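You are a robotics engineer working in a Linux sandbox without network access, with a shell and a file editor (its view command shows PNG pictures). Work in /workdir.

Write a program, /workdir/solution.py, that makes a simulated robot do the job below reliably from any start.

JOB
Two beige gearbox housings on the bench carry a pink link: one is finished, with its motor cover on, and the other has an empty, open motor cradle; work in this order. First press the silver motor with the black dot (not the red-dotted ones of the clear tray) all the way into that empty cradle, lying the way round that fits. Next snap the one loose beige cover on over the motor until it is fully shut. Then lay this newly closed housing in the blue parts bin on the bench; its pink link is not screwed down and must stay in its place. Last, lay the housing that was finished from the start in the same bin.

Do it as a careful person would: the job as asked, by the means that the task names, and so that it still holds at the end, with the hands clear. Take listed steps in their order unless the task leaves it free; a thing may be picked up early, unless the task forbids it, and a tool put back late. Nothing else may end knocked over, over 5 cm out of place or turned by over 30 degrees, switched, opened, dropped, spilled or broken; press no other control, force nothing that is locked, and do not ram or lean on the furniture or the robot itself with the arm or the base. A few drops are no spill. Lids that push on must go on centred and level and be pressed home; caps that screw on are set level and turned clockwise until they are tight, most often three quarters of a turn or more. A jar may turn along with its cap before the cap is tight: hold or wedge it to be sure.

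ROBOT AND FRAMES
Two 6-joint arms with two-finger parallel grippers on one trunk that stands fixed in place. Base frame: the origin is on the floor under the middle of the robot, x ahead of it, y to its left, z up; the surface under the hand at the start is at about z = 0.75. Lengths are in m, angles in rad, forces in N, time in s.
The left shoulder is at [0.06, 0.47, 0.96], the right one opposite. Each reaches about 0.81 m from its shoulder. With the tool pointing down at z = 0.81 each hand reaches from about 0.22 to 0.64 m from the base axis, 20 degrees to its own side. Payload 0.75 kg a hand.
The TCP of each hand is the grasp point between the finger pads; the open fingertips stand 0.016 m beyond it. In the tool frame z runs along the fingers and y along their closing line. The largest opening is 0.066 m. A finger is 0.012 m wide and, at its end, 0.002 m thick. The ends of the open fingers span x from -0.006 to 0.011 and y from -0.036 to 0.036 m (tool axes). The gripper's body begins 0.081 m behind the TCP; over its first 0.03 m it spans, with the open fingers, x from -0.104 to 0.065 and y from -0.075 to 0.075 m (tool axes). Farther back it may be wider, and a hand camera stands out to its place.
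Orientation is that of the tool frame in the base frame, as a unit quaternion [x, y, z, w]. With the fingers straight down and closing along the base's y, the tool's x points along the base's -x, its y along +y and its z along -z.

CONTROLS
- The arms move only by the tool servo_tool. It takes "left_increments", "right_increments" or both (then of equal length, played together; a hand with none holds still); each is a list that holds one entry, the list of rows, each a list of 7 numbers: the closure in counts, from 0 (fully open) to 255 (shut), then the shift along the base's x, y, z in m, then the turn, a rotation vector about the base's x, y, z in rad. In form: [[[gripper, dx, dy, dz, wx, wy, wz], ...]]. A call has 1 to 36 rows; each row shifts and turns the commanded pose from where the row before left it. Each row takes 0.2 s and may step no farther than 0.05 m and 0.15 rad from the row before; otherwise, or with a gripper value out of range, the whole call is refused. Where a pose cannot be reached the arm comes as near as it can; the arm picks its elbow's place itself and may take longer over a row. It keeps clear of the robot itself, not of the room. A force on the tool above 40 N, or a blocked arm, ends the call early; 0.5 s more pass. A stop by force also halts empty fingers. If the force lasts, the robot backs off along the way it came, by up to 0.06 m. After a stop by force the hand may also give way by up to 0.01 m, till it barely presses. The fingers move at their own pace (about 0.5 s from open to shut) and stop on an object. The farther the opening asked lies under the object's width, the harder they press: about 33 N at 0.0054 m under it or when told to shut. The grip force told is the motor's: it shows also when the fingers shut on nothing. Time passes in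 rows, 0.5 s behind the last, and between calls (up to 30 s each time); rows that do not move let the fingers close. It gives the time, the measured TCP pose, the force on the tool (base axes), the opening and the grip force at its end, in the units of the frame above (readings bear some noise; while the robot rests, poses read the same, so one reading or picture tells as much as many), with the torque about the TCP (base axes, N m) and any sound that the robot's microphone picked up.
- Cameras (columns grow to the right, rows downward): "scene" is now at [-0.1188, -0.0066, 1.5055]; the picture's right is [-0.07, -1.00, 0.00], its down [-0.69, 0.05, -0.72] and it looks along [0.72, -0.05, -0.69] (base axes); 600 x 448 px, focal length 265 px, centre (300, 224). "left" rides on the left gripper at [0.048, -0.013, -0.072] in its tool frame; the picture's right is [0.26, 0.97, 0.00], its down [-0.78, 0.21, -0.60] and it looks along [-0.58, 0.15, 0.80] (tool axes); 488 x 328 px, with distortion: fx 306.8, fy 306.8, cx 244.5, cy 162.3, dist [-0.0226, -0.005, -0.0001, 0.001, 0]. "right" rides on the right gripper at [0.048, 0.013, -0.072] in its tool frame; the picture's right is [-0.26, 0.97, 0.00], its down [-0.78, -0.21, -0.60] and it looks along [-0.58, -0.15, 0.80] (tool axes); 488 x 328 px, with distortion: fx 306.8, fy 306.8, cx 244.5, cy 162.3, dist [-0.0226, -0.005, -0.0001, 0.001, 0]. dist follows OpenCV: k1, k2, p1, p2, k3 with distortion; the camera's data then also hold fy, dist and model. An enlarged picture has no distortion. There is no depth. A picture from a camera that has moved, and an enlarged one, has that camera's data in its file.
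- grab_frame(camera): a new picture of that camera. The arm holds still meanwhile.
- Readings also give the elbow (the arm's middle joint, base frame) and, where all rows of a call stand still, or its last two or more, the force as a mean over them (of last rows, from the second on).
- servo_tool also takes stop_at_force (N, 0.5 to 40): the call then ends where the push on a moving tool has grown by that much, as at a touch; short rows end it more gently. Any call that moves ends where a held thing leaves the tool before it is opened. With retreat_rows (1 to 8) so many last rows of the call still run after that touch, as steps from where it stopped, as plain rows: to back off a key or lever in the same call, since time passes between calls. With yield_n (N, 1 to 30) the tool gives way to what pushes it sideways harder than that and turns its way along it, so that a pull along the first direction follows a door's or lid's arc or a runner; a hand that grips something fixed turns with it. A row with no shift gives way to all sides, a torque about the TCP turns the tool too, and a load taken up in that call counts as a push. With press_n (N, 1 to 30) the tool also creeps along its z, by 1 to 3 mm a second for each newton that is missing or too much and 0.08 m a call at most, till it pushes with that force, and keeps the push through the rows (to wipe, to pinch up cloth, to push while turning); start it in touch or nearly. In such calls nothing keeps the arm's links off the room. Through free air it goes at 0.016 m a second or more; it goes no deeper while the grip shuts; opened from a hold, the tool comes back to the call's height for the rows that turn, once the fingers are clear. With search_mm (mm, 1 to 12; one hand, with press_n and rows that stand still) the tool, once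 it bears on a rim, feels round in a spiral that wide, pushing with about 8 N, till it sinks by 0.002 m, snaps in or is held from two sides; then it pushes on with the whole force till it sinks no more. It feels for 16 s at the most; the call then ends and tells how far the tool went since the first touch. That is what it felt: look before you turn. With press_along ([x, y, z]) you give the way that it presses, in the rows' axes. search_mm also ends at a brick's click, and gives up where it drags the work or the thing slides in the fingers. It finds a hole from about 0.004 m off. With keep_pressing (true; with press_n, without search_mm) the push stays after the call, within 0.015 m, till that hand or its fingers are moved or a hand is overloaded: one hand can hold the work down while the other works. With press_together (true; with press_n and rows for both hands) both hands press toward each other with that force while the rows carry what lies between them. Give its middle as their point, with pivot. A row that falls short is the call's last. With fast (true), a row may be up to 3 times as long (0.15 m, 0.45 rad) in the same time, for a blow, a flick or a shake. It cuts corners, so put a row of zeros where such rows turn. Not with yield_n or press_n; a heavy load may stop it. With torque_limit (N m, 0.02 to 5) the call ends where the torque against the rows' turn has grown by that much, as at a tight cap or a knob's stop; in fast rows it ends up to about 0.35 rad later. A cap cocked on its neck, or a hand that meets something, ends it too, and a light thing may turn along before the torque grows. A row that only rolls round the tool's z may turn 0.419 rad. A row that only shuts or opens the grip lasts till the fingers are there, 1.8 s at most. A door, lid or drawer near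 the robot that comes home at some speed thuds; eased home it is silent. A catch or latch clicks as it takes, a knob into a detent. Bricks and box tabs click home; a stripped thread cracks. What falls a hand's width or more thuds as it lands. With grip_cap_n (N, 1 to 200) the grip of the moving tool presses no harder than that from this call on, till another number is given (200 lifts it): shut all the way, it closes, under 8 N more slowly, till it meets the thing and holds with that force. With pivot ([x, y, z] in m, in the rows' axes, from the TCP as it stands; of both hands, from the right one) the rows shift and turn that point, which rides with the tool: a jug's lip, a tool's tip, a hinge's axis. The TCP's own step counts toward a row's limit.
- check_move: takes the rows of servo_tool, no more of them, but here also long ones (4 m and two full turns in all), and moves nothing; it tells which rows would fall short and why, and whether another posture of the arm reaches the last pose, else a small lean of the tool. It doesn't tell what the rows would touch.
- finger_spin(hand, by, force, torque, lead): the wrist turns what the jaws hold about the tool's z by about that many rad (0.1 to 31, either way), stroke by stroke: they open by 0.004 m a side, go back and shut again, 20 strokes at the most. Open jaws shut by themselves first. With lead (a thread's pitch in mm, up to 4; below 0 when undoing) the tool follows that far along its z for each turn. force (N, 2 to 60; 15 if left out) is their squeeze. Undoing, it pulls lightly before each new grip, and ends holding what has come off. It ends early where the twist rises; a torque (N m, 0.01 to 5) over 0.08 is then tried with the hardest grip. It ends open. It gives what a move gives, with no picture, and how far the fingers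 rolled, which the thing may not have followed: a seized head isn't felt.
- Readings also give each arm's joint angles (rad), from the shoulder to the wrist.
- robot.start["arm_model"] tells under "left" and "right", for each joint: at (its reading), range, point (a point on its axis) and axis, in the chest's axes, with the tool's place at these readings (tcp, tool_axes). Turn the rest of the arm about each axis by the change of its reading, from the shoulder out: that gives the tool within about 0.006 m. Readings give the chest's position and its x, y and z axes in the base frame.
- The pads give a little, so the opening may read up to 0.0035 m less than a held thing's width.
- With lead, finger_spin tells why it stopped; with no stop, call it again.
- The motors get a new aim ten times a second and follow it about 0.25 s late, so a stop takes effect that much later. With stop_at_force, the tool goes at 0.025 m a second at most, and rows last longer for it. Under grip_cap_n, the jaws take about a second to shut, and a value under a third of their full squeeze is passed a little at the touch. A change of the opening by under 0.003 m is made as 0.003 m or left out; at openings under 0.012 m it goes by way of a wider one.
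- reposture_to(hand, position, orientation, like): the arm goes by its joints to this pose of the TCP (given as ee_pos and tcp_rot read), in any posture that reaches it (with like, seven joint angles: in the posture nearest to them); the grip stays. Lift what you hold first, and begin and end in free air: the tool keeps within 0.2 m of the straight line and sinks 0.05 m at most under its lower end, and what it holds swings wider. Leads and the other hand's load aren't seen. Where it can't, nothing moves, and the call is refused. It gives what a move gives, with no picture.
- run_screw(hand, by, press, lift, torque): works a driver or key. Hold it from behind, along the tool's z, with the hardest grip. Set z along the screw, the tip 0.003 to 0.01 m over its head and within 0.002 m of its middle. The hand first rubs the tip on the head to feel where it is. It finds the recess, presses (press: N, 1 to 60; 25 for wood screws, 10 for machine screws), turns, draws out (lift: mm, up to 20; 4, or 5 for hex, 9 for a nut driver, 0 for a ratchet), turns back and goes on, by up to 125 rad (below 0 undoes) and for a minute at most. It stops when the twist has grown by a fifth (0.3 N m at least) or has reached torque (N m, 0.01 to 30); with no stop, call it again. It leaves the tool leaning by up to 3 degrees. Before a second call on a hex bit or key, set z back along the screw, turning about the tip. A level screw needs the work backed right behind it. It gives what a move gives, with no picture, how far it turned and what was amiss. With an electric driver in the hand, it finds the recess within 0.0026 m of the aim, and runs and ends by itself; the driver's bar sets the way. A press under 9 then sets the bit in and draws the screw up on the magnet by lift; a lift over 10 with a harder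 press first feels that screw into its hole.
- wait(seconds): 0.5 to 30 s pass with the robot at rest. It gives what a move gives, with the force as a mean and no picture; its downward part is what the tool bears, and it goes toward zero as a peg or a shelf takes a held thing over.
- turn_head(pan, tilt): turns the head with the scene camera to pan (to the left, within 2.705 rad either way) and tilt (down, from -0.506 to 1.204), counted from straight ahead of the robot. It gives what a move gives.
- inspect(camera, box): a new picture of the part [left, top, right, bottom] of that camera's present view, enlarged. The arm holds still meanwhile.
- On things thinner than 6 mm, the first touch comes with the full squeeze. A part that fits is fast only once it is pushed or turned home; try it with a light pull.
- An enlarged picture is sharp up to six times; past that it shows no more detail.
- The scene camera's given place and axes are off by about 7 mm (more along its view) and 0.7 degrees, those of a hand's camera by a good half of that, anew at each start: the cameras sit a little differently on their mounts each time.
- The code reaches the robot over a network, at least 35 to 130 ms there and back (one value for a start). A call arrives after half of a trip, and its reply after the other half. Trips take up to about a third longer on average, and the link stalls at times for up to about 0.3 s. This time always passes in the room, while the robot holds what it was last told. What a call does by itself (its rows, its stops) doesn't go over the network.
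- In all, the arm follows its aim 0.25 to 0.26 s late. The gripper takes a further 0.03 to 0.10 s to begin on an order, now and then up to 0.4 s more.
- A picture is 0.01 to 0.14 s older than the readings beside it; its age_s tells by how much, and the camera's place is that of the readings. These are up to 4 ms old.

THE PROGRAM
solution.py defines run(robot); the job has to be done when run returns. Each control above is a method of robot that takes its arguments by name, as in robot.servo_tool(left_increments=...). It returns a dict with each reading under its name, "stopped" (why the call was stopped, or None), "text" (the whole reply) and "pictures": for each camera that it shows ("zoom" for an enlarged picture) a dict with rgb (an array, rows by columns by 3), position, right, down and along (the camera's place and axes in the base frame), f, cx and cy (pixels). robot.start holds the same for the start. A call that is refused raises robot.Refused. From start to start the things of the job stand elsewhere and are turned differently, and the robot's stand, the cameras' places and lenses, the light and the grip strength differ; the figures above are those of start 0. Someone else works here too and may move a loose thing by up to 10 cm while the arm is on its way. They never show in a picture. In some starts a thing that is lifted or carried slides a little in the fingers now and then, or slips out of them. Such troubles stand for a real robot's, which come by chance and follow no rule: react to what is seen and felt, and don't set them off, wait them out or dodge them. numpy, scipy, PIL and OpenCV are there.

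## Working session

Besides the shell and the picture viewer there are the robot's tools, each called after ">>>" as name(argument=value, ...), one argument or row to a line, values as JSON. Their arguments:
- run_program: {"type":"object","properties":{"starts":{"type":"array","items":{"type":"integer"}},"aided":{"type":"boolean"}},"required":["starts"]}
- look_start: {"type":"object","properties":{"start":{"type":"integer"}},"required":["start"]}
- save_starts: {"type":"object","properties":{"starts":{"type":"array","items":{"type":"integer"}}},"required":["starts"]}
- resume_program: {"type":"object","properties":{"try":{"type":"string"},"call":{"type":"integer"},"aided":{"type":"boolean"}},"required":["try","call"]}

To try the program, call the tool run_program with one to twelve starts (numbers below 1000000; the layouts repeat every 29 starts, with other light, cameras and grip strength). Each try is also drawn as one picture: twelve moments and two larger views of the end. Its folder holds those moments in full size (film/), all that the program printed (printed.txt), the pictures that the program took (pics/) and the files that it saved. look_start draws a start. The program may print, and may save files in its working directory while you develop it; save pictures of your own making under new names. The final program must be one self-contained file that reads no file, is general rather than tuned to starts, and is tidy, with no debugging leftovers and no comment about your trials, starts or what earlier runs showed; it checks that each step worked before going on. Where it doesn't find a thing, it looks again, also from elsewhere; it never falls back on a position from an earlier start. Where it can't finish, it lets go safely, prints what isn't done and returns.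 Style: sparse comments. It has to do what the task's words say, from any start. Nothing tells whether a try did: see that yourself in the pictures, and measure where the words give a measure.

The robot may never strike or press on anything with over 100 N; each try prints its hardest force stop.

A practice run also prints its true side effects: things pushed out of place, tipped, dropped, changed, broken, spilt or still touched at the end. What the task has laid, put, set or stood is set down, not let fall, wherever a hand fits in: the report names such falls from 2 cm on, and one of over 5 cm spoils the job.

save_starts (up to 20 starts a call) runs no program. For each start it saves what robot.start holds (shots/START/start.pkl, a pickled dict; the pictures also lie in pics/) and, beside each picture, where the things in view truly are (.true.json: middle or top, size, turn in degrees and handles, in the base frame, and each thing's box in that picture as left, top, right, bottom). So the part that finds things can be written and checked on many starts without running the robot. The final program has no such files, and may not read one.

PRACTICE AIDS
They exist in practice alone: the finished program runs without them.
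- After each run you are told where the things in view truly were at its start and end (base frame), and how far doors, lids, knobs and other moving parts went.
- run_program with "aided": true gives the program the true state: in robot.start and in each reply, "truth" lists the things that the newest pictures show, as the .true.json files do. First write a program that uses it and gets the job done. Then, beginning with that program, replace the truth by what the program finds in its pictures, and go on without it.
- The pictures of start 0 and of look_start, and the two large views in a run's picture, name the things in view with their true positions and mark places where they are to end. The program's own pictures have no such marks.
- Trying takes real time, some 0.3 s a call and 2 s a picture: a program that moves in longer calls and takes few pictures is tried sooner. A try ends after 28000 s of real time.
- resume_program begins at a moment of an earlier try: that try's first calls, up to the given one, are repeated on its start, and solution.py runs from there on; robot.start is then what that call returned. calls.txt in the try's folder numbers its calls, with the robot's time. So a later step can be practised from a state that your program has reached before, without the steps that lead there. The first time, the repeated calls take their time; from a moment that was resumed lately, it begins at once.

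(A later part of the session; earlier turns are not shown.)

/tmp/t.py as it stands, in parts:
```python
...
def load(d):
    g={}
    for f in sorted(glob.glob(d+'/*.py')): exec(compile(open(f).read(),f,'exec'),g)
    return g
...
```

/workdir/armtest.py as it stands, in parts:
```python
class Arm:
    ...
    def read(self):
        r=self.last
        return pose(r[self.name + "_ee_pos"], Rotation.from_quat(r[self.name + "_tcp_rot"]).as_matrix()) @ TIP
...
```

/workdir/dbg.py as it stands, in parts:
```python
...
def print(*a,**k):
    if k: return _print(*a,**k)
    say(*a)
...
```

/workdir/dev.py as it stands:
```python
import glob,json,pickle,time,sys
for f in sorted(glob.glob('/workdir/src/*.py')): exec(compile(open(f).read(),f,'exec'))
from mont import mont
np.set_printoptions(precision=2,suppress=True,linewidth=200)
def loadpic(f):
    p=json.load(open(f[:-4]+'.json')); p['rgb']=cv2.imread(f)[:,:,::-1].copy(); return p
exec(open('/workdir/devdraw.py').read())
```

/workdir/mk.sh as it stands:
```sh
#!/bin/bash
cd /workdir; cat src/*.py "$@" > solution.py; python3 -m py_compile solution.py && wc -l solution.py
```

```bash
cd /workdir && cat src/j_steps.py
```

```text
# ---------------------------------------------------------------- the job

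RIM, INNER_WALL = 13.4 * MM, 24.4 * MM
RIB_TOP, TUCKED, BARELY_TUCKED = 9.4 * MM, 6 * MM, 7.3 * MM
DIP, PUSH = 0.14, 13 * MM


def dip_side(arm, T):
    """The end of the cradle that is nearer the shoulder."""
    return np.sign((shoulder(arm.side) - T[:3, 3]) @ T[:3, 1])


def gate(side, T, across=0, turn=0):
    """Where the motor enters the cradle of a housing at T, with one end dipped."""
    return T @ MOTOR_SEAT @ pose((across, 0, RIB_TOP), rz(turn) @ rx(-DIP * side))


def ends(off):
    """The heights of the lower and the higher end of a part at this pose relative to its seat."""
    return off[2, 3] + np.array([-12, 12]) * MM * abs(off[2, 1])


def ready(off, side):
    """Whether the motor's dipped end lies within the cradle and its other end is clear of the ribs."""
    low, high = ends(off)
    return low < RIB_TOP + 0.5 * MM and high > RIB_TOP - 0.3 * MM and side * off[1, 3] < -1 * MM


def tucking(off, side, across):
    """Shifts, along the housing's axes, that bring the dipped end to its ribs, push on, go down and level the motor.

    The push is in line with the housing's middle, so that the housing does not turn."""
    heading = np.array([-0.24, 0.97, 0]) if side > 0 else np.array([0.33, -0.94, 0])
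    ahead, top = np.array([0, side, 0]), min(RIB_TOP - 0.2 * MM, off[2, 3])
    marks = [off[:3, 3], np.array([across, 0.5 * side * MM, top])]
    marks.append(marks[-1] + 3.5 * MM * heading)
    marks.append(marks[-1] + 1.5 * MM * ahead + UP * (RIB_TOP - 2.4 * MM - top))
    marks.append(marks[-1] + 2.5 * MM * (ahead + heading) + UP * (TUCKED - marks[-1][2]))
    return np.vstack([np.linspace(A, B, int(norm((B - A) * (1, 1, 2.5)) / (1.2 * MM)) + 2)[1:]
                      for A, B in zip(marks, marks[1:])]) - marks[0]


def engaged(off):
    """Whether a part at this pose relative to its seat lies between its guides."""
    return np.all(np.abs(off[:2, 3]) < 1.5 * MM) and off[2, 3] < 7.1 * MM and tilt_of(off) < 0.11 and abs(yaw_of(off)) < 0.035


def tucked(off):
    """Whether the held motor is far enough between the cradle's guides to slide home when it is let go."""
    x, y, z = np.abs(off[:3, 3]) / MM
    return z < (7.1 if x < 1.5 else 6.8) and x < 2.2 and y < 1.5 and abs(off[2, 1]) < 0.115 and abs(yaw_of(off)) < 0.035


def fingertips(arm, H):
    half = arm.sense("width") / MM / 2 + 2.3
    return apply(H, box_corners((-5, 5), (-half, half), [0]))


def uphill(T):
    """A small shift towards the higher end of a part that lies aslant."""
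    return levelled(T)[:3, 1] * np.clip(0.04 * T[2, 1], -4 * MM, 4 * MM)


def slots(side, turns):
    """Places for a housing across one half of the bin's floor, in the bin's frame."""
    return [pose(np.array([u, v * side, BIN_FLOOR]) * MM, rz(turn * np.pi / 2))
            for turn in turns for u, v in ((-4, 35), (0, 35), (4, 35), (0, 38))]


class Job(Hands):
    def __init__(self, robot):
        super().__init__(robot)
        self.bin_home = None

    def prepare(self):
        for arm in self.rig.arms:
            if arm.mount is None:
                arm.calibrate()
        if any(thing.T is None for thing in self.loose):
            self.locate()
        for arm in self.rig.arms:
            if arm not in self.arms:
                self.true_up(self.use(arm))

    # ------------------------------------------------------------ motor and cover

    def entries(self, part, arm, T, pushes=2):
        """Where the part goes onto a housing at T. For the motor, the housing needs room to be pushed along."""
        if part is self.cover:
            return [T @ part.seat]
        side = dip_side(arm, T)
        S = shifted(T, pushes * PUSH * side * T[:3, 1])
        gap = min(box.gap(apply(S, self.fresh.skin)) for box in self.boxes(self.fresh, self.motor))
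        on_bench = min(S[0, 3] - 0.01, (S @ MOTOR_SEAT)[0, 3]) > self.scout.edge + 0.012
        return [gate(side, T)] if on_bench and gap > 2 * MM else []

    def awkwardness(self, T):
        """How hard it is to fit the parts that are still loose to the housing at T."""
        boxes = self.boxes(self.fresh, self.motor, self.cover)
        return max(min([cost for arm in self.arms for S in self.entries(part, arm, T)
                        for (_, grip), cost in holds([arm], part, S, boxes).items() if not grip.makeshift], default=np.inf)
                   for part in (self.motor, self.cover) if part in self.loose)

    def gauge(self, arm, span=8 * MM):
        """The held part's pose relative to its seat, by sight."""
        view = arm.look(apply(arm.now() @ inv(arm.hold), arm.load.model.hull), 22 * MM)
        self.feel(arm, view)
        self.fresh.put(self.fresh.T)
        return inv(self.sight(arm, self.fresh, span, view) @ arm.load.seat) @ arm.now() @ inv(arm.hold)

    def line_up(self, arm, wanted, within):
        """Brings the held part to a pose relative to its seat, to within so many mm along the housing's axes."""
        within = np.array(within) * MM
        for _ in range(8):
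            off = self.gauge(arm)
            miss = inv(wanted) @ off
            if np.all(np.abs(miss[:3, 3]) < 1.3 * within) and norm(rotvec(miss)) < 0.025:
                return off
            goal = arm.now() @ inv(arm.hold) @ inv(miss) @ arm.hold
            if leeway(arm.solve(goal)) < -0.02:
                raise Trouble(f"the {arm.load.name} sits in the fingers so that its seat is out of reach")
            if miss[2, 3] > 6 * MM or norm(rotvec(miss)) > 0.04:
                arm.move(raised(goal, 1.5 * MM), pace=0.01)
            arm.settle(goal, within[[1, 0, 2]])
        raise Trouble(f"the {arm.load.name} does not come over its seat")

    def draw_out(self, arm):
        """Lifts the held part off the housing. If the housing comes along, it lowers both again and returns False."""
        H, T = arm.now(), self.fresh.T
        arm.move(raised(H, 8 * MM), pace=0.004, free=False)
        arm.settle(raised(H, 8 * MM), np.array([5, 5, 2]) * MM)
        view = arm.look(apply(T @ arm.load.seat, arm.load.model.hull), 30 * MM).without(self.load_hull(arm))
        found = max((search(view, self.fresh.model, S, 8 * MM, [0], (20, 20, 3, 0.1, 0.1, 0.5))
                     for S in (T, arm.now() @ inv(H) @ T)), key=lambda f: f.score)
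        if found.score < 0.5 or (found.T @ arm.load.seat - T @ arm.load.seat)[2, 3] < 3.5 * MM:
            return True
        arm.move(H, pace=0.004, free=False)
        return False

    def tuck_motor(self, arm):
        """The motor's dipped end pushes the housing along by the cradle's ribs, while its other end sinks past the ribs opposite.

        Each new go allows for the sideways drift and the turn seen in the last."""
        side = dip_side(arm, self.fresh.T)
        across, turn = (0.8 * MM, -0.008) if side > 0 else (-0.7 * MM, 0.012)
        for _ in range(8):
            T, sinking = self.fresh.T, arm.sinking()
            if not self.entries(self.motor, arm, T, 1):
                raise Trouble("the housing has no room to slide")
            drift = T[:3, 0] * (sinking @ T[:3, 0])
            hover = arm.swung(gate(side, T, across, turn) @ arm.hold, -4 * MM * side * T[:3, 1])
            hover = shifted(hover, -(5 * sinking + 2.5 * drift) * MM)
            off = self.line_up(arm, inv(T @ MOTOR_SEAT) @ hover @ inv(arm.hold), (0.9, 0.9, 1.2))
            if fingertips(arm, MOTOR_SEAT @ pose(UP * BARELY_TUCKED, rx(-DIP / 2 * side)) @ arm.hold)[:, 2].min() < RIM + 0.3 * MM:
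                raise Trouble("the motor sits too deep in the fingers")
            arm.sink(off[2, 3] - RIB_TOP)
            off = self.gauge(arm)
            if ready(off, side):
                arm.sweep(tucking(off, side, across) @ self.fresh.T[:3, :3].T)
                self.fresh.put(shifted(self.fresh.T, (arm.now() @ inv(arm.hold) - self.fresh.T @ MOTOR_SEAT)[:3, 3] * (1, 1, 0)))
                off = self.gauge(arm, 0.012)
                across = np.clip(across - 0.3 * off[0, 3], -2 * MM, 2 * MM)
                turn = np.clip(turn - 0.3 * yaw_of(off), -0.02, 0.02)
            if tucked(off) or not self.draw_out(arm):
                return
        raise Trouble("the motor does not go between the cradle's ribs")

    def poise_cover(self, arm):
        self.line_up(arm, pose(np.array([0, -0.4, 7]) * MM), (0.5, 0.45, 1))
        self.fresh.model = HOUSING_BASE

    def leave(self, arm):
        """Lets the part go over its seat. Fingers that would open against the housing's wall first rise over it."""
        part, grip, H = arm.load, arm.grip, inv(self.fresh.T) @ arm.now()
        tips, height = fingertips(arm, H), (inv(part.seat) @ H @ inv(arm.hold))[2, 3]
        within_wall = np.abs(tips[:, 0]).max() < INNER_WALL + 0.6 * MM
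        rise = min(RIM + 1.1 * MM - tips[:, 2].min(), BARELY_TUCKED - height) if within_wall else 0
        for _ in range(4):
            if rise > 0.4 * MM:
                arm.settle(raised(arm.now(), rise), np.array([1.2, 1.2, 0.3]) * MM)
            part.put(arm.now() @ inv(arm.hold))
            arm.let_go(grip.release)
            if arm.sense("width") > grip.release - 0.65 * MM:
                break
            arm.grasp(part, grip)
            rise = 1.2 * MM
        else:
            raise Trouble("the fingers are caught in the housing")
        self.loose = [thing for thing in self.loose if thing is not part]
        arm.move(raised(arm.now(), 0.022), pace=0.01)

    def examine(self, part):
        """Stands a hand over the seat, ready to push, and measures how the part lies on it."""
        S, boxes = self.fresh.T @ part.seat, self.boxes(self.fresh)
        arm, push = min(itertools.product(self.arms, part.pushes), key=lambda way: (
            2 * way[1].cost + effort(way[0], S @ way[1].G, 0.06, boxes) + norm(way[0].solve(S @ way[1].G) - way[0].joints())))
        self.use(arm).spread(0.06)
        arm.travel(self.vantage(arm, S @ push.G, 0.06))
        hull = apply(part.T, part.model.hull)
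        view = arm.look(apply(S, part.model.hull), 35 * MM)
        self.fresh.put(self.fresh.T)
        S = self.sight(arm, self.fresh, 0.012, view.without([hull], 2 * MM)) @ part.seat
        found = max((fit(view, part.model, S @ pose(UP * h * MM, rx(a)), (4, 2.5, 1.5, 0.9, 0.6, 0.5), (10, 10, 10, 0.2, 0.2, 0.2))
                     for h in (0, 3, 6, 9) for a in (0, 0.2, -0.2)), key=lambda f: f.score)
        if found.score < 0.5:
            self.loose.append(part)
            raise Trouble(f"the {part.name} is not on the housing")
        part.put(found.T)
        return arm, push, inv(S) @ found.T

    def press(self, arm, part, push, most):
        """Pushes, nearer the part's higher end, harder step by step till it has snapped in and bears a firm push."""
        H = shifted(self.fresh.T @ part.seat @ push.G, uphill(part.T))
        top = max(0, (part.T @ push.G - H)[2, 3]) + 9 * MM * abs(part.T[2, 1])
        arm.spread(push.width)
        arm.move(raised(H, top + 6 * MM), within=1 * MM)
        arm.move(raised(H, top + 1 * MM), pace=0.004, free=False)
        for force in range(0, 24, 3):
            arm.bear_on(H, force)
            if arm.sense("mean force")[2] > (14 if self.rig.snapped else most):
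                break
        arm.move(raised(H, 0.02), pace=0.008, free=False)

    def retake(self, arm, part):
        """Lifts a part that lies askew off the housing and puts it on the bench."""
        boxes = self.boxes(self.fresh)
        grip = min(part.grips, key=lambda g: g.cost + 50 * g.makeshift + effort(arm, part.T @ g.G, g.release, boxes)
                   + 2 * norm(arm.solve(part.T @ g.G) - arm.joints()))
        H = shifted(part.T @ grip.G, uphill(part.T))
        H[2, 3] = max(H[2, 3], BENCH + 15.5 * MM)
        arm.spread(grip.release + 3 * MM)
        arm.move(raised(H, 0.016), within=0.6 * MM)
        arm.move(H, pace=0.005, free=False)
        arm.grasp(part, grip)
        if not self.draw_out(arm):
            return self.leave(arm)
        arm.move(raised(H, 0.025), pace=0.008)
        self.feel(arm)
        self.set_down(arm)

    def mount(self, part, enter):
        presses = 0
        for _ in range(9):
            if part in self.loose:
                self.fresh.model = HOUSING_OPEN
                self.improve(self.fresh, self.awkwardness)
                arm, _ = self.bring(part, lambda: self.route(part, lambda arm: self.entries(part, arm, self.fresh.T), self.fresh))
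                self.rig.snapped, presses = False, 0
                self.gauge(arm, 0.025)
                enter(arm)
                self.leave(arm)
            arm, push, off = self.examine(part)
            flush = off[2, 3] < 1.3 * MM and norm(rotvec(off)) < 0.05
            if presses > 0 and flush and self.rig.snapped or presses > 1 and (flush or self.rig.snapped):
                self.rig.snapped = False
                return
            if self.rig.snapped or engaged(off) and presses < 2:
                self.press(arm, part, push, 22 + 5 * presses)
                presses += 1
            else:
                self.retake(arm, part)
        raise Trouble(f"the {part.name} does not snap in")

    def seat_motor(self):
        self.mount(self.motor, self.tuck_motor)

    def snap_cover(self):
        self.mount(self.cover, self.poise_cover)
        self.fresh.model = HOUSING_SHUT

    # ------------------------------------------------------------ the bin

    def berths(self, housing):
        """Free places in the bin. The loose link points to the wall, away from the fingers that bring the second housing."""
        places = slots(1, [1]) + slots(-1, [-1]) if housing is self.fresh else slots(1, (1, -1)) + slots(-1, (1, -1))
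        taken = self.bin.boxes(np.eye(4))
        return [S for S in places if min(box.gap(apply(S, housing.skin)) for box in taken) > 4 * MM]

    def plan_slide(self, goal):
        boxes = self.boxes(self.bin)
        plans = [Plan(cost + effort(arm, goal @ grip.G, grip.release, boxes), arm, grip, goal)
                 for (arm, grip), cost in holds(self.arms, self.bin, self.bin.T, boxes).items()
                 if self.bin.T[0, :3] @ grip.G[:3, 3] < -0.05]
        return min((p for p in plans if p.cost < np.inf), key=lambda p: p.cost, default=None)

    def slide_bin(self, goal):
        """Slides the bin along the bench by its near wall."""
        known = self.bin.T
        arm = self.take(self.bin, lambda: (self.plan_slide(goal), True))[0].arm
        if self.bin_home is None:
            self.bin_home, goal = levelled(self.bin.T), shifted(levelled(self.bin.T), (goal - known)[:3, 3])
        H = goal @ arm.hold
        H[2, 3] = arm.now()[2, 3]
        arm.move(H, pace=0.009, free=False)
        self.bin.put(levelled(arm.now() @ inv(arm.hold)))
        arm.let_go(arm.grip.release)
        arm.move(raised(H, 0.04), pace=0.015)
        self.sight(arm, self.bin, 0.02)
        if apart(self.bin.T, goal)[0] > 0.015:
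            raise Trouble("the bin has not come along")

    def fetch_bin(self):
        """Draws the bin nearer where the hands would not reach well into it, and clears its way first."""
        housings = [housing for housing in (self.fresh, self.finished) if housing in self.loose]
        sides = [side for side in (1, -1) if all(side * place[1, 3] < 0 for place in self.bin.contents.values())]

        def swept(B):
            return [Box(blend(self.bin.T, B, t), self.bin.bounds) for t in np.linspace(0, 1, 4)]

        def hindrance(housing, S, B):
            if min(box.gap(apply(S, housing.skin)) for box in swept(B)) < 0.015:
                return np.inf
            return min(holds(self.arms, housing, S, self.bin.boxes(B) + self.boxes(housing, self.bin)).values(), default=np.inf)

        def cost(pull):
            B = shifted(self.bin.T, (-pull, 0, 0))
            walls = self.bin.boxes(B)
            reach = max((min(grip.cost + effort(arm, B @ S @ grip.G, grip.release, walls, LIFTS[-1])
                             for S in slots(side, [side]) for arm in self.arms for grip in self.fresh.grips) for side in sides), default=0)
            return 1.5 * reach + 25 * pull + (6 if self.bin_home is not None else 2) * (pull > 0) \
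                + sum(min(hindrance(housing, housing.T, B), 4) for housing in housings)

        def onward(housing, S):
            boxes, places = self.bin.boxes(goal) + self.boxes(housing, self.bin), [goal @ P for P in self.berths(housing)]
            plan = direct(housing, S, holds(self.arms, housing, S, boxes), lambda arm: places, boxes, boxes, LIFTS[-1])
            return hindrance(housing, S, goal) + (plan.cost if plan else 20)

        for pull in itertools.takewhile(bool, sorted(np.arange(0, 0.2, 0.015), key=cost)):
            goal = shifted(self.bin.T, (-pull, 0, 0))
            self.keep_free = swept(goal)
            for housing in housings:
                if hindrance(housing, housing.T, goal) > 6:
                    self.improve(housing, functools.partial(onward, housing))
            self.keep_free = []
            if all(hindrance(housing, housing.T, goal) < np.inf for housing in housings) and self.plan_slide(goal):
                return self.slide_bin(goal)

    def stow(self, housing):
        def places(arm):
            return [self.bin.T @ S for S in self.berths(housing)]

        def planner():
            """The arm that is to lay the housing in the bin first measures the bin with its hand empty."""
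            plan, last = self.route(housing, places)
            if plan and last and self.bin.witness is not plan.arm:
                self.use(plan.arm).spread(OPEN)
                plan.arm.travel(raised(plan.goal @ plan.grip.G, LIFTS[-1]))
                self.sight(plan.arm, self.bin, 0.03)
                plan, last = self.route(housing, places)
            return plan, last

        if housing in self.loose:
            self.fetch_bin()
            self.bin.witness, before = None, self.scout.glance(self.bin)
            arm, goal = self.bring(housing, planner)
            if apart(before, self.scout.glance(self.bin))[0] > 8 * MM:
                raise Trouble("the bin has been moved")
            self.feel(arm)
            self.lay(arm, goal, stow=True)
            self.sight(arm, housing, 0.012)
        else:
            self.find_in_bin(housing)
        self.bin.contents[housing] = inv(self.bin.T) @ housing.T

    def find_in_bin(self, housing):
        T = self.bin.T @ self.bin.contents[housing]
        arm, grip = min(itertools.product(self.arms, housing.grips[:2 * len(TILTS)]), key=lambda way: (
            way[1].cost + effort(way[0], raised(T @ way[1].G, LIFTS[-1]), OPEN, self.boxes(), 0)))
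        self.use(arm).spread(OPEN)
        arm.travel(raised(T @ grip.G, LIFTS[-1]))
        housing.put(T)
        self.sight(arm, housing, 0.04)

    def stow_fresh(self):
        if self.fresh in self.loose:
            self.locate()
        self.stow(self.fresh)

    def stow_finished(self):
        self.stow(self.finished)

    def return_bin(self):
        if self.bin_home is not None and apart(self.bin.T, self.bin_home)[0] > 0.012:
            self.slide_bin(self.bin_home)
        for arm in self.rig.arms:
            arm.park()

    # ------------------------------------------------------------ mishaps

    def free_hands(self):
        for arm in self.rig.arms:
            thing = arm.load
            if thing and (arm, arm.grip) not in thing.spurned:
                thing.spurned.append((arm, arm.grip))
            if thing and thing is not self.bin and arm.filled():
                if isinstance(thing, Part) and apart(arm.now(), self.fresh.T @ thing.seat)[0] < 0.018 and not self.draw_out(arm):
                    self.leave(arm)
                    continue
                arm.move(raised(arm.now(), 0.015), pace=0.008, free=False)
                self.set_down(arm)
            elif arm.closure == 255:
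                if thing:
                    thing.put(levelled(arm.now() @ inv(arm.hold)))
                arm.let_go(arm.grip.release)

    def recover(self):
        """Empties the hands and finds the things again. What is not on the bench is looked for where it was going."""
        self.keep_free = []
        self.free_hands()
        for housing in [housing for housing in self.bin.contents if housing.witness is None]:
            del self.bin.contents[housing]
            self.loose.append(housing)
        missing = self.scout.survey(self.loose)
        for thing in [thing for thing in self.loose if thing is not self.bin and thing.T is not None]:
            if isinstance(thing, Part):
                if thing in missing and self.fresh.T is not None:
                    self.loose.remove(thing)
            elif self.bin.T is not None and self.bin.covers(thing.T):
                self.loose.remove(thing)
                self.bin.contents[thing] = inv(self.bin.T) @ raised(levelled(thing.T), BIN_FLOOR * MM)
                thing.witness = None

    def manage(self, step, tries=10):
        for attempt in range(tries):
            try:
                if attempt:
                    self.recover()
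                step()
                return True
            except Trouble as trouble:
                print(trouble)
        return False

    def give_up(self):
        if not self.manage(self.free_hands, 2):
            for arm in self.rig.arms:
                self.manage(arm.lower_and_open, 1)
        if not self.manage(self.return_bin, 3):
            for arm in self.rig.arms:
                self.manage(arm.park, 1)


def run(robot):
    job = Job(robot)
    steps = [(job.prepare, "find the parts"),
             (job.seat_motor, "press the motor into the cradle"),
             (job.snap_cover, "snap the cover on"),
             (job.stow_fresh, "lay the newly closed housing in the bin"),
             (job.stow_finished, "lay the finished housing in the bin"),
             (job.return_bin, "put the bin back and draw the hands away")]
    while steps and job.manage(steps[0][0]):
        steps.pop(0)
    if steps:
        job.give_up()
        print("Not done:", "; ".join(what for _, what in steps))
```

```bash
cd /workdir && cat sm.py dbg.py; cp -r src src_bak7; ./mk.sh
```

```text
import sys,re,glob,os
from dev import *
ims=[]
for s in sys.argv[1:]:
    run=sorted(glob.glob('/workdir/runs/*_start'+s))[-1]; out=[]; prev=None; tk=[]
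    if not os.path.exists(run+'/log.txt'): print('==',s,open(run+'/printed.txt').read()); continue
    for l in open(run+'/log.txt'):
        l=re.sub(r' +',' ',l.strip()).replace('[ ','[').replace('the housing with the loose link','FRESH'); w=l.split(' ')
        if len(w)<2 or not re.match(r'[\d.]+$',w[0]):
            if re.match(r'\w*(Error|Exception)',l) or 'solution.py' in l: out.append('   '+l[:150])
            continue
        k=w[1]; t=w[0].split('.')[0]
        if 'TROUBLE' in l:
            if prev is None or prev!=w[0]: out.append(f'\n  {t} {l[len(w[0])+1:][:110]}')
            prev=w[0]
        elif k=='take': out.append(f'{t}:T-{w[2][:3]}')
        elif k=='lay': out.append(f'L{w[2][0]}')
        elif k=='gauge' and 'MOTOR' in l:
            m=re.findall(r'-?\d+\.\d*',l[len(w[0]):])
            if float(m[2])<11 and abs(float(m[1]))<1.8: out.append('g(%s %s %s y%s)'%(m[0],m[1],m[2],m[5]))
        elif k=='tips': out.append('tips(%s %s %s)'%(w[2],w[3],w[5]))
        elif k=='let_go' and float(w[2])<0.0235: out.append('rel(%s %s)'%(w[2],w[4]))
        elif k=='draw_out': out.append('out' if w[2]=='True' else 'STUCK')
        elif k=='examine':
            m=re.findall(r'-?\d+\.\d*',l[len(w[0]):]); c=re.findall(r'HOUSING_\w+ ([\d.]+/\d+)',l)
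            out.append('ex-%s(%s %s %s p%s %s)'%(w[2][0],m[0],m[1],m[2],m[3],c[0] if c else ''))
        elif k=='!!' and 'heard' in l: out.append('<'+re.findall(r'heard: ([^\']*)',l)[0]+'>')
        elif k=='slide_bin': out.append('slide')
        elif k=='Not': out.append('\n  '+l[:100])
    print('==',s,t,'s:',' '.join(out))
    L=pickle.load(open(run+'/log.pkl','rb'))
    ns=re.findall(r' lay \w+ \([\d. -]+ 754.0 .*\n.* sight \w+ housing.* v(\d+)',open(run+'/log.txt').read())
    for v in [L['views'][int(n)] for n in ns[:1]+[-1]]:
        im=np.ascontiguousarray(cv2.resize(v['rgb'],(340,228))[:,:,::-1]); cv2.putText(im,'%s v%d'%(s,v['n']),(4,18),0,0.6,(0,255,255),2); ims.append(im)
if ims: mont(ims,'/workdir/v/a.png',4,1)


# dev hooks
import pickle as _pk, time as _tm, traceback as _tb
np.set_printoptions(precision=2,suppress=True,linewidth=200)
_LOG={'views':[],'calls':[]}; _t0=_tm.time(); _lines=open('log.txt','w'); _rig=[None]
def say(*a):
    print('%6.1f'%(_rig[0].reading['time'] if _rig[0] else 0),*a,file=_lines,flush=True)
_print=print
def print(*a,**k):
    if k: return _print(*a,**k)
    say(*a)
def _ps(T): return '(%.1f %.1f %.1f | %.1f t%.1f)'%(*(T[:3,3]*1e3),np.degrees(yaw_of(T)),np.degrees(min(tilt_of(T),np.pi-tilt_of(T))))
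_MN={id(v):k for k,v in list(globals().items()) if isinstance(v,Model)}
_vi=View.__init__
def _vinit(self,*a,**k):
    _vi(self,*a,**k); self.rec={'rgb':a[0]['rgb'],'f':self.f,'cx':self.c[0]+.5,'cy':self.c[1]+.5,'T':self.T,'white':self.white,'fits':{},'n':len(_LOG['views']),'t':_rig[0].reading['time']}; _LOG['views'].append(self.rec)
View.__init__=_vinit
_fit=fit
def fit(view,model,T,*a,**k):
    F=_fit(view,model,T,*a,**k); n=_MN.get(id(model),'tips'); r=view.rec['fits']
    if n not in r or F.score>r[n][1]: r[n]=(F.T,F.score,F.count,np.packbits(view.hidden>0))
    return F
_call=Rig.call
def _c(self,control,**k):
    _rig[0]=self; r=_call(self,control,**k)
    _LOG['calls'].append((control,{a:b for a,b in k.items()},{a:b for a,b in r.items() if a not in('pictures','truth')},[a.aim for a in self.arms]))
    if r.get('stopped') or 'sound' in r.get('text','') or 'heard' in r.get('text',''): say('!!',r.get('stopped'),[l for l in r['text'].split('\n') if 'sound' in l or 'heard' in l])
    return r
Rig.call=_c
_ri=Rig.__init__
def _r(self,robot): self.reading=robot.start; _rig[0]=self; _ri(self,robot)
Rig.__init__=_r
def _wrap(cls,name,show):
    f=getattr(cls,name)
    def g(self,*a,**k):
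        t=_tm.process_time()
        try: r=f(self,*a,**k)
        except Trouble as e: say(name,'TROUBLE',e,_last()); raise
        s=show(self,r,*a,**k)
        if s is not None: say(name,s,'cpu %.1f'%(_tm.process_time()-t) if _tm.process_time()-t>2 else '')
        return r
    g.__name__=name; setattr(cls,name,g)
def _last():
    v=_LOG['views'][-1]; return 'v%d '%v['n']+' '.join('%s %.2f/%d'%(k,x[1],x[2]) for k,x in v['fits'].items())
def _pl(p): return 'none' if p is None else '%s cost %.1f tilt %.0f mk %d w%.0f -> %s'%(p.arm.name,p.cost,np.degrees(np.arcsin(p.grip.G[2,0])),p.grip.makeshift,p.grip.width*1e3,_ps(p.goal))
_wrap(Scout,'identify',lambda s,r,t,*a:f'{t.name} {r} {_ps(t.T) if r else ""} {_last()}')
_wrap(Scout,'glance',lambda s,r,t:f'{_ps(r)} {_last()}')
_wrap(Hands,'sight',lambda s,r,arm,t,*a,**k:f'{arm.name} {t.name[:8]} {_ps(r)} {_last()}')
_wrap(Hands,'true_up',lambda s,r,arm:f'{arm.name} {np.degrees(arm.error[:6])} {arm.error[6:]*1e3}')
_wrap(Hands,'route',lambda s,r,t,*a:f'{t.name[:8]} {_pl(r[0])} last={r[1]}')
_wrap(Hands,'detour',lambda s,r,t,*a:f'{t.name[:8]} {_pl(r)}')
_wrap(Hands,'take',lambda s,r,t,*a:f'{t.name[:8]} width {r[0].arm.sense("width")} hold {_ps(r[0].arm.hold)}')
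_wrap(Hands,'feel',lambda s,r,arm,*a:f'{(arm.hold-arm.grip.G)[:3,3]*1e3} {np.degrees(rotvec(arm.hold@inv(arm.grip.G)))} {_last()}')
def _off(o): return '%s %s'%((o[:3,3]/MM).round(1),np.degrees(rotvec(o)).round(1))
_wrap(Job,'gauge',lambda s,r,arm,*a:f'{_off(r)} H{_ps(s.fresh.T)} {_last()}')
_wrap(Job,'leave',lambda s,r,arm:f'{arm.sense("width")}')
_wrap(Job,'line_up',lambda s,r,arm,w,*a:f'wanted {_off(w)}')
_wrap(Job,'examine',lambda s,r,p:f'{p.name} {r[0].name} {_off(r[2])} snapped={s.rig.snapped} {_last()}')
_wrap(Arm,'bear_on',lambda s,r,H,f:f'{f} {(inv(H)@s.now())[:3,3]*1e3} {s.sense("mean force")}')
_wrap(Hands,'lay',lambda s,r,arm,g,**k:f'{arm.name} {_ps(g)}')
_wrap(Job,'slide_bin',lambda s,r,g:f'{_ps(g)} -> {_ps(s.bin.T)}')
for _n in ('retake','recover','seat_motor','snap_cover','fetch_bin','stow_fresh','stow_finished','return_bin'): _wrap(Job,_n,lambda s,r,*a:'DONE')
_run=run
def run(robot):
    try: _run(robot)
    except Exception: say(_tb.format_exc()); _print('EXC',_tb.format_exc().strip().split('\n')[-1])
    finally: _pk.dump(_LOG,open('log.pkl','wb'))
_wrap(Job,'draw_out',lambda s,r,arm:f'{r} {_last()}')
_lv0=Job.leave
def _leave0(self,arm):
    half=arm.sense("width")/MM/2+2.3
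    tips=apply(inv(self.fresh.T)@arm.now(),box_corners((-5,5),(-half,half),[0]))
    if arm.load is self.motor: say('tips %.1f %.1f z %.1f'%(tips[:,2].min()*1e3,np.abs(tips[:,0]).max()*1e3,arm.now()[2,3]*1e3))
    _lv0(self,arm)
Job.leave=_leave0
_wrap(Arm,'let_go',lambda s,r,w:f'{s.sense("width")} z {s.now()[2,3]*1e3:.1f}')
1917 solution.py
```

>>> run_program(
  starts=[145,176,207,238,269,300],
)

```text
start 145: the program ran to its end; ended at 480 s after 324 calls; force stops 0; side effects: none; picture: runs/047_start145/film.png
truly, at the start (base frame, m): black-dotted motor middle [0.434, -0.024, 0.757], turned -151.0 degrees; motor cradle of the housing with a loose link top [0.306, -0.169, 0.752], turned 120.0 degrees; housing with a loose link middle [0.33, -0.137, 0.761], turned 120.0 degrees; pin bin top [0.619, 0.084, 0.754], turned -8.0 degrees; closed motor housing middle [0.34, 0.121, 0.761], turned 122.0 degrees; washer-head screw middle [0.325, 0.115, 0.766], turned 122.0 degrees; crank link middle [0.319, 0.123, 0.767], turned 122.0 degrees; motor cover middle [0.306, 0.096, 0.767], turned 122.0 degrees; toy motor middle [0.318, 0.088, 0.759], turned 122.0 degrees; motor cover middle [0.47, 0.1, 0.756], turned 90.0 degrees; reject dish middle [0.59, -0.165, 0.762], turned 90.0 degrees; pin bin middle [0.619, 0.084, 0.787], turned -8.0 degrees; bare housing middle [0.611, 0.246, 0.761], turned 81.0 degrees; marker pen middle [0.66, -0.17, 0.759], turned 102.0 degrees
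truly, at the end (base frame, m): black-dotted motor middle [0.646, 0.057, 0.763], turned -98.0 degrees; motor cradle of the housing with a loose link top [0.646, 0.057, 0.756], turned -98.0 degrees; housing with a loose link middle [0.608, 0.047, 0.765], turned -98.0 degrees; pin bin top [0.616, 0.083, 0.754], turned -8.0 degrees; closed motor housing middle [0.617, 0.12, 0.765], turned 82.0 degrees; bare housing middle [0.609, 0.497, 0.761], turned 94.0 degrees; bare housing middle [0.614, 0.565, 0.761], turned 87.0 degrees; parts scale middle [0.645, -0.37, 0.759], turned 90.0 degrees; screw tray middle [0.665, 0.375, 0.758], turned 93.0 degrees; ink pad middle [0.625, -0.625, 0.758], turned 90.0 degrees; bare housing middle [0.611, 0.246, 0.761], turned 81.0 degrees; rubber stamp middle [0.7, -0.52, 0.789], turned -180.0 degrees

start 176: the program ran to its end; ended at 624 s after 405 calls; force stops 0; side effects: none; picture: runs/047_start176/film.png
truly, at the start (base frame, m): black-dotted motor middle [0.374, 0.051, 0.757], turned -110.0 degrees; motor cradle of the housing with a loose link top [0.269, -0.161, 0.752], turned 163.0 degrees; housing with a loose link middle [0.264, -0.122, 0.761], turned 163.0 degrees; pin bin top [0.57, 0.089, 0.754], turned -87.0 degrees; closed motor housing middle [0.258, 0.227, 0.761], turned -110.0 degrees; motor cover middle [0.298, 0.216, 0.767], turned -110.0 degrees; motor cover middle [0.42, 0.15, 0.756], turned 90.0 degrees; crank link middle [0.246, -0.134, 0.767], turned 163.0 degrees; pin bin middle [0.57, 0.089, 0.787], turned -87.0 degrees; bare housing middle [0.561, 0.296, 0.761], turned 81.0 degrees; reject dish middle [0.54, -0.115, 0.762], turned 90.0 degrees; screw tray middle [0.615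, 0.425, 0.758], turned 93.0 degrees
truly, at the end (base frame, m): black-dotted motor middle [0.552, 0.044, 0.763], turned -178.0 degrees; motor cradle of the housing with a loose link top [0.552, 0.044, 0.756], turned -177.0 degrees; housing with a loose link middle [0.534, 0.079, 0.765], turned -177.0 degrees; pin bin top [0.572, 0.085, 0.754], turned -87.0 degrees; closed motor housing middle [0.606, 0.086, 0.765], turned -178.0 degrees; bare housing middle [0.559, 0.548, 0.761], turned 94.0 degrees; bare housing middle [0.564, 0.615, 0.761], turned 87.0 degrees; ink pad middle [0.575, -0.575, 0.758], turned 90.0 degrees; bare housing middle [0.561, 0.296, 0.761], turned 81.0 degrees; parts scale middle [0.595, -0.32, 0.759], turned 90.0 degrees; screw tray middle [0.615, 0.425, 0.758], turned 93.0 degrees; rubber stamp middle [0.65, -0.47, 0.789], turned -180.0 degrees
truly, parts that move: parts scale tare button slides from 0 (shut) to 2 (open) mm: -0 at the start, -0 to -0 on the way, -0 at the end
the motor is not where it was
the right arm stopped: stopped in row 10 (right hand): the held thing left the tool; the commanded pose is now the measured one
the left arm stopped: stopped in row 6 (left hand): the held thing left the tool; the commanded pose is now the measured one
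the left hand does not get to its place

start 207: the program ran to its end; ended at 617 s after 377 calls; force stops 0; side effects: none; picture: runs/047_start207/film.png
truly, at the start (base frame, m): black-dotted motor middle [0.357, 0.087, 0.757], turned 142.0 degrees; motor cradle of the housing with a loose link top [0.336, -0.123, 0.752], turned 116.0 degrees; housing with a loose link middle [0.362, -0.093, 0.761], turned 116.0 degrees; pin bin top [0.575, 0.035, 0.754], turned 11.0 degrees; closed motor housing middle [0.391, 0.292, 0.761], turned 76.0 degrees; motor cover middle [0.35, 0.299, 0.767], turned 76.0 degrees; washer-head screw middle [0.376, 0.299, 0.766], turned 76.0 degrees; toy motor middle [0.352, 0.285, 0.759], turned 76.0 degrees; reject dish middle [0.54, -0.165, 0.762], turned 90.0 degrees; crank link middle [0.378, 0.309, 0.767], turned 76.0 degrees; motor cover middle [0.42, 0.1, 0.756], turned 90.0 degrees; marker pen middle [0.61, -0.17, 0.759], turned 102.0 degrees; bare housing middle [0.561, 0.246, 0.761], turned 81.0 degrees; pin bin middle [0.575, 0.035, 0.787], turned 11.0 degrees; parts scale middle [0.595, -0.37, 0.759], turned 90.0 degrees; toy motor middle [0.725, -0.118, 0.772], turned 92.0 degrees
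truly, at the end (base frame, m): black-dotted motor middle [0.611, 0.017, 0.763], turned -79.0 degrees; motor cradle of the housing with a loose link top [0.611, 0.017, 0.756], turned -79.0 degrees; housing with a loose link middle [0.578, -0.005, 0.765], turned -79.0 degrees; pin bin top [0.574, 0.032, 0.754], turned 11.0 degrees; closed motor housing middle [0.564, 0.067, 0.765], turned 101.0 degrees; bare housing middle [0.559, 0.498, 0.761], turned 94.0 degrees; bare housing middle [0.564, 0.565, 0.761], turned 87.0 degrees; parts scale middle [0.595, -0.37, 0.759], turned 90.0 degrees; screw tray middle [0.615, 0.375, 0.758], turned 93.0 degrees; ink pad middle [0.575, -0.625, 0.758], turned 90.0 degrees; bare housing middle [0.561, 0.246, 0.761], turned 81.0 degrees; rubber stamp middle [0.65, -0.52, 0.789], turned -180.0 degrees; reject dish middle [0.54, -0.165, 0.762], turned 90.0 degrees
the motor is not where it was
the left arm stopped: stopped in row 5 (left hand): the held thing left the tool; the commanded pose is now the measured one

start 238: the program ran to its end; ended at 380 s after 270 calls; force stops 0; side effects: none; picture: runs/047_start238/film.png
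truly, at the start (base frame, m): black-dotted motor middle [0.231, -0.066, 0.757], turned -134.0 degrees; motor cradle of the housing with a loose link top [0.279, -0.215, 0.752], turned -19.0 degrees; housing with a loose link middle [0.282, -0.254, 0.761], turned -19.0 degrees; pin bin top [0.542, 0.018, 0.754], turned 178.0 degrees; closed motor housing middle [0.342, 0.237, 0.761], turned 96.0 degrees; reject dish middle [0.49, -0.215, 0.762], turned 90.0 degrees; motor cover middle [0.37, 0.05, 0.756], turned 90.0 degrees; motor cover middle [0.301, 0.231, 0.767], turned 96.0 degrees; toy motor middle [0.308, 0.218, 0.759], turned 96.0 degrees; washer-head screw middle [0.326, 0.239, 0.766], turned 96.0 degrees; marker pen middle [0.56, -0.22, 0.759], turned 102.0 degrees; crank link middle [0.324, 0.249, 0.767], turned 96.0 degrees; pin bin middle [0.542, 0.018, 0.787], turned 178.0 degrees; bare housing middle [0.511, 0.196, 0.761], turned 81.0 degrees; parts scale middle [0.545, -0.42, 0.759], turned 90.0 degrees; toy motor middle [0.675, -0.194, 0.772], turned 91.0 degrees
truly, at the end (base frame, m): black-dotted motor middle [0.583, 0.008, 0.763], turned -93.0 degrees; motor cradle of the housing with a loose link top [0.583, 0.008, 0.756], turned -93.0 degrees; housing with a loose link middle [0.546, -0.006, 0.765], turned -93.0 degrees; pin bin top [0.552, 0.032, 0.754], turned 177.0 degrees; closed motor housing middle [0.55, 0.069, 0.765], turned 86.0 degrees; bare housing middle [0.509, 0.447, 0.761], turned 94.0 degrees; bare housing middle [0.514, 0.515, 0.761], turned 87.0 degrees; parts scale middle [0.545, -0.42, 0.759], turned 90.0 degrees; screw tray middle [0.565, 0.325, 0.758], turned 93.0 degrees; rubber stamp middle [0.6, -0.57, 0.789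], turned -180.0 degrees; ink pad middle [0.525, -0.675, 0.758], turned 90.0 degrees; reject dish middle [0.49, -0.215, 0.762], turned 90.0 degrees; bare housing middle [0.511, 0.196, 0.761], turned 81.0 degrees; parts scale tare button middle [0.631, -0.365, 0.769], slid to -0.0 (shut 0.0, open 0.002); screwdriver power supply middle [0.53, 0.74, 0.78], turned 90.0 degrees; marker pen middle [0.56, -0.22, 0.759], turned 102.0 degrees
truly, parts that move: parts scale tare button slides from 0 (shut) to 2 (open) mm: -0 at the start, -0 to -0 on the way, -0 at the end
the blue bin is not where it was

start 269: the program ran to its end; ended at 577 s after 384 calls; force stops 0; side effects: none; picture: runs/047_start269/film.png
truly, at the start (base frame, m): black-dotted motor middle [0.29, -0.114, 0.757], turned 8.0 degrees; motor cradle of the housing with a loose link top [0.31, -0.258, 0.752], turned 130.0 degrees; housing with a loose link middle [0.328, -0.223, 0.761], turned 130.0 degrees; pin bin top [0.57, -0.06, 0.754], turned 90.0 degrees; closed motor housing middle [0.283, 0.198, 0.761], turned -27.0 degrees; motor cover middle [0.42, 0.05, 0.756], turned 90.0 degrees; crank link middle [0.302, 0.206, 0.767], turned -27.0 degrees; motor cover middle [0.299, 0.236, 0.767], turned -27.0 degrees; reject dish middle [0.54, -0.215, 0.762], turned 90.0 degrees; bare housing middle [0.561, 0.196, 0.761], turned 81.0 degrees; parts scale middle [0.595, -0.42, 0.759], turned 90.0 degrees; marker pen middle [0.61, -0.22, 0.759], turned 102.0 degrees; pin bin middle [0.57, -0.06, 0.787], turned 90.0 degrees; parts scale tare button middle [0.681, -0.365, 0.769], slid to -0.0 (shut 0.0, open 0.002); toy motor middle [0.727, -0.244, 0.772], turned 91.0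 degrees; toy motor middle [0.726, -0.219, 0.772], turned 92.0 degrees
truly, at the end (base frame, m): black-dotted motor middle [0.549, -0.099, 0.763], turned 180.0 degrees; motor cradle of the housing with a loose link top [0.549, -0.099, 0.756], turned 180.0 degrees; housing with a loose link middle [0.533, -0.063, 0.765], turned 180.0 degrees; pin bin top [0.572, -0.059, 0.754], turned 90.0 degrees; closed motor housing middle [0.609, -0.063, 0.765], turned 0.0 degrees; bare housing middle [0.559, 0.447, 0.761], turned 94.0 degrees; bare housing middle [0.564, 0.515, 0.761], turned 87.0 degrees; parts scale middle [0.595, -0.42, 0.759], turned 90.0 degrees; screw tray middle [0.615, 0.325, 0.758], turned 93.0 degrees; rubber stamp middle [0.65, -0.57, 0.789], turned -180.0 degrees; ink pad middle [0.575, -0.675, 0.758], turned 90.0 degrees; reject dish middle [0.54, -0.215, 0.762], turned 90.0 degrees; bare housing middle [0.561, 0.196, 0.761], turned 81.0 degrees; screwdriver power supply middle [0.58, 0.74, 0.78], turned 90.0 degrees; marker pen middle [0.61, -0.22, 0.759], turned 102.0 degrees
truly, parts that move: parts scale tare button slides from 0 (shut) to 2 (open) mm: -0 at the start, -0 to -0 on the way, -0 at the end

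start 300: the program ran to its end; ended at 465 s after 290 calls; force stops 0; side effects: none; picture: runs/047_start300/film.png
truly, at the start (base frame, m): black-dotted motor middle [0.284, -0.031, 0.757], turned -57.0 degrees; motor cradle of the housing with a loose link top [0.237, -0.163, 0.752], turned 174.0 degrees; housing with a loose link middle [0.225, -0.126, 0.761], turned 174.0 degrees; pin bin top [0.52, -0.01, 0.754], turned 90.0 degrees; closed motor housing middle [0.31, 0.316, 0.761], turned -145.0 degrees; motor cover middle [0.336, 0.283, 0.767], turned -145.0 degrees; bare housing middle [0.511, 0.246, 0.761], turned 81.0 degrees; motor cover middle [0.37, 0.1, 0.756], turned 90.0 degrees; screw tray middle [0.565, 0.375, 0.758], turned 93.0 degrees; pin bin middle [0.52, -0.01, 0.787], turned 90.0 degrees; bare housing middle [0.509, 0.497, 0.761], turned 94.0 degrees; reject dish middle [0.49, -0.165, 0.762], turned 90.0 degrees; bare housing middle [0.514, 0.565, 0.761], turned 87.0 degrees; marker pen middle [0.56, -0.17, 0.759], turned 102.0 degrees
truly, at the end (base frame, m): black-dotted motor middle [0.496, -0.049, 0.763], turned 179.0 degrees; motor cradle of the housing with a loose link top [0.496, -0.049, 0.756], turned 179.0 degrees; housing with a loose link middle [0.481, -0.013, 0.765], turned 179.0 degrees; pin bin top [0.52, -0.01, 0.754], turned 90.0 degrees; closed motor housing middle [0.558, -0.008, 0.765], turned 0.0 degrees; bare housing middle [0.509, 0.497, 0.761], turned 94.0 degrees; bare housing middle [0.514, 0.565, 0.761], turned 87.0 degrees; parts scale middle [0.545, -0.37, 0.759], turned 90.0 degrees; screw tray middle [0.565, 0.375, 0.758], turned 93.0 degrees; rubber stamp middle [0.6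, -0.52, 0.789], turned -180.0 degrees; ink pad middle [0.525, -0.625, 0.758], turned 90.0 degrees; steel pin middle [0.59, 0.395, 0.755], turned 100.0 degrees; bare housing middle [0.511, 0.246, 0.761], turned 81.0 degrees; reject dish middle [0.49, -0.165, 0.762], turned 90.0 degrees; parts scale tare button middle [0.631, -0.315, 0.769], slid to -0.0 (shut 0.0, open 0.002); screwdriver power supply middle [0.53, 0.79, 0.78], turned 90.0 degrees
truly, parts that move: parts scale tare button slides from 0 (shut) to 2 (open) mm: -0 at the start, -0 to -0 on the way, -0 at the end
```

```bash
cd /workdir && python3 sm.py 145 176 207 238 269 300
```

```text
== 145 
== 176 the motor is not where it was
the right arm stopped: stopped in row 10 (right hand): the held thing left the tool; the commanded pose is now the measured one
the left arm stopped: stopped in row 6 (left hand): the held thing left the tool; the commanded pose is now the measured one
the left hand does not get to its place

== 207 the motor is not where it was
the left arm stopped: stopped in row 5 (left hand): the held thing left the tool; the commanded pose is now the measured one

== 238 the blue bin is not where it was

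== 269 
== 300 
```

View /workdir/runs/047_start176/film.png

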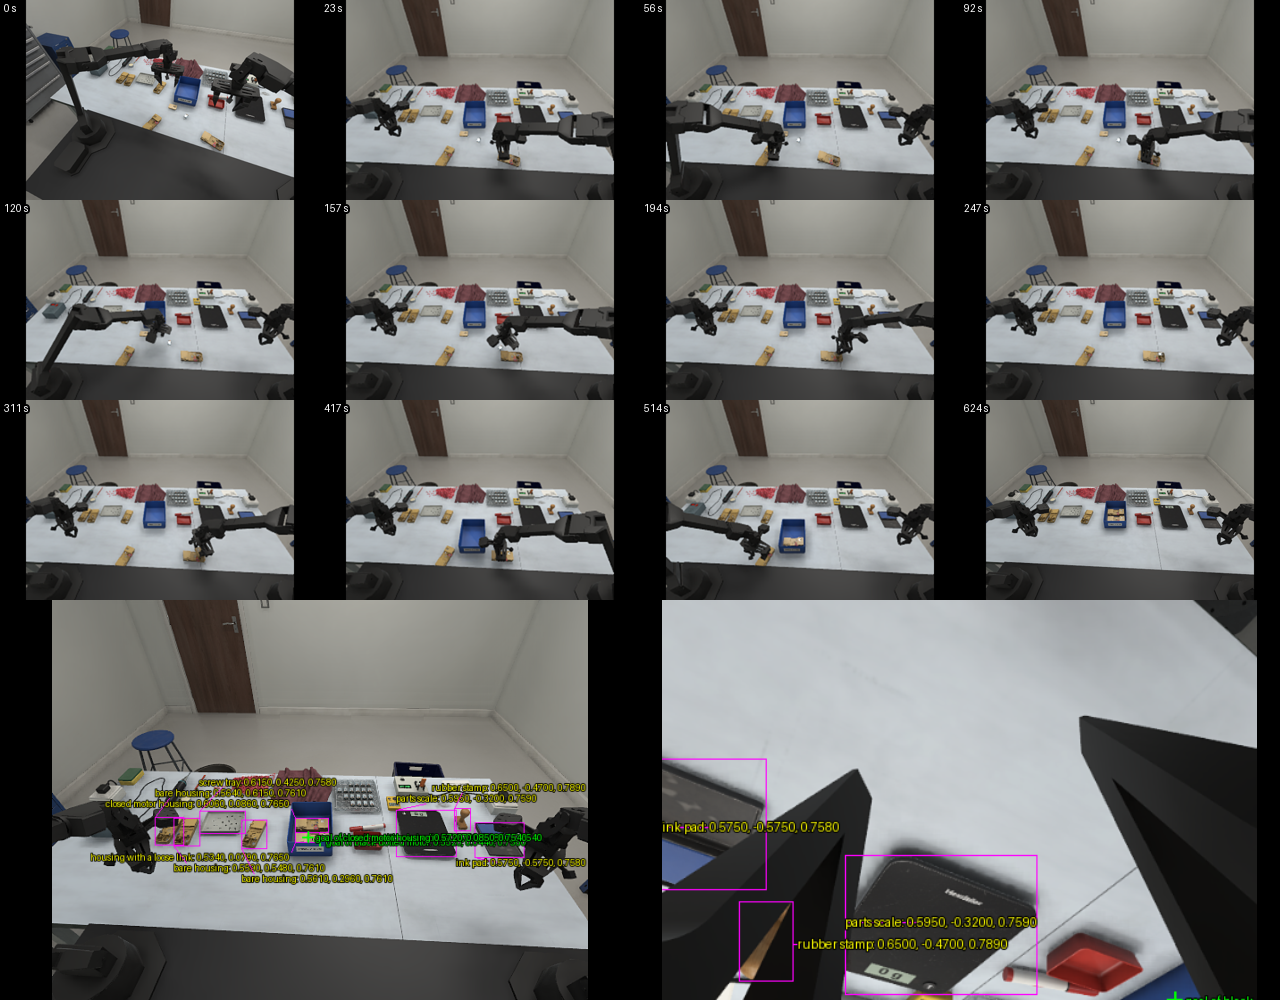

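```bash
cd /workdir && ls runs/047_start176 runs/047_start176/film | head -40; ls runs/047_start176/pics | wc -l; ls runs/047_start176/pics | tail -12; grep -n -i "left the tool\|stopped" runs/047_start176/calls.txt | head; head -5 runs/047_start176/calls.txt | cut -c1-200
```

```text
runs/047_start176:
calls.txt
film
film.png
pics
printed.txt
solution.py

runs/047_start176/film:
00_0s.png
01_23s.png
02_56s.png
03_92s.png
04_120s.png
05_157s.png
06_194s.png
07_247s.png
08_311s.png
09_417s.png
10_514s.png
11_624s.png
204
411_zoom.json
411_zoom.png
416_zoom.json
416_zoom.png
417_zoom.json
417_zoom.png
419_zoom.json
419_zoom.png
426_zoom.json
426_zoom.png
448_zoom.json
448_zoom.png
1 0.1 s grab_frame
2 0.2 s inspect
3 0.4 s grab_frame
4 0.5 s inspect
5 5.0 s servo_tool
```

```bash
cd /workdir && cat > fin.py <<'E'
# montage of the hand-camera close-ups taken after each housing is laid in the bin
import sys,glob,json,cv2,numpy as np,re
ims=[]
for s in sys.argv[1:]:
    run=sorted(glob.glob('/workdir/runs/*_start'+s))[-1]
    print('==',s,open(run+'/printed.txt').read().replace('; the commanded pose is now the measured one',''))
    P=sorted(glob.glob(run+'/pics/*_zoom.png'),key=lambda p:int(re.findall(r'(\d+)_zoom',p)[0]))
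    rec=[]
    for p in P:
        j=json.load(open(p[:-4]+'.json')); im=cv2.imread(p)
        if j['position'][2]>1.2: continue
        h=cv2.cvtColor(im,cv2.COLOR_BGR2HSV)
        blue=((h[...,0]>100)&(h[...,0]<130)&(h[...,1]>120)).mean()
        beige=((h[...,0]>8)&(h[...,0]<28)&(h[...,1]>60)&(h[...,2]>70)).mean()
        if blue>0.2 and beige>0.04: rec.append((p,im,beige))
    if not rec: continue
    pick=[rec[0],rec[len(rec)//3],rec[-2],rec[-1]] if len(rec)>3 else rec+rec[-1:]*(4-len(rec))
    for p,im,_ in pick:
        im=cv2.resize(im,(340,228)); cv2.putText(im,'%s %s'%(s,p.split('/')[-1][:3]),(4,18),0,0.6,(0,255,255),2); ims.append(im)
rows=[np.hstack(ims[i:i+4]) for i in range(0,len(ims),4)]
cv2.imwrite('/workdir/v/a.png',np.vstack(rows))
E
python3 fin.py 145 176 207 238 269 300 >/dev/null
```

```text
(no output)
```

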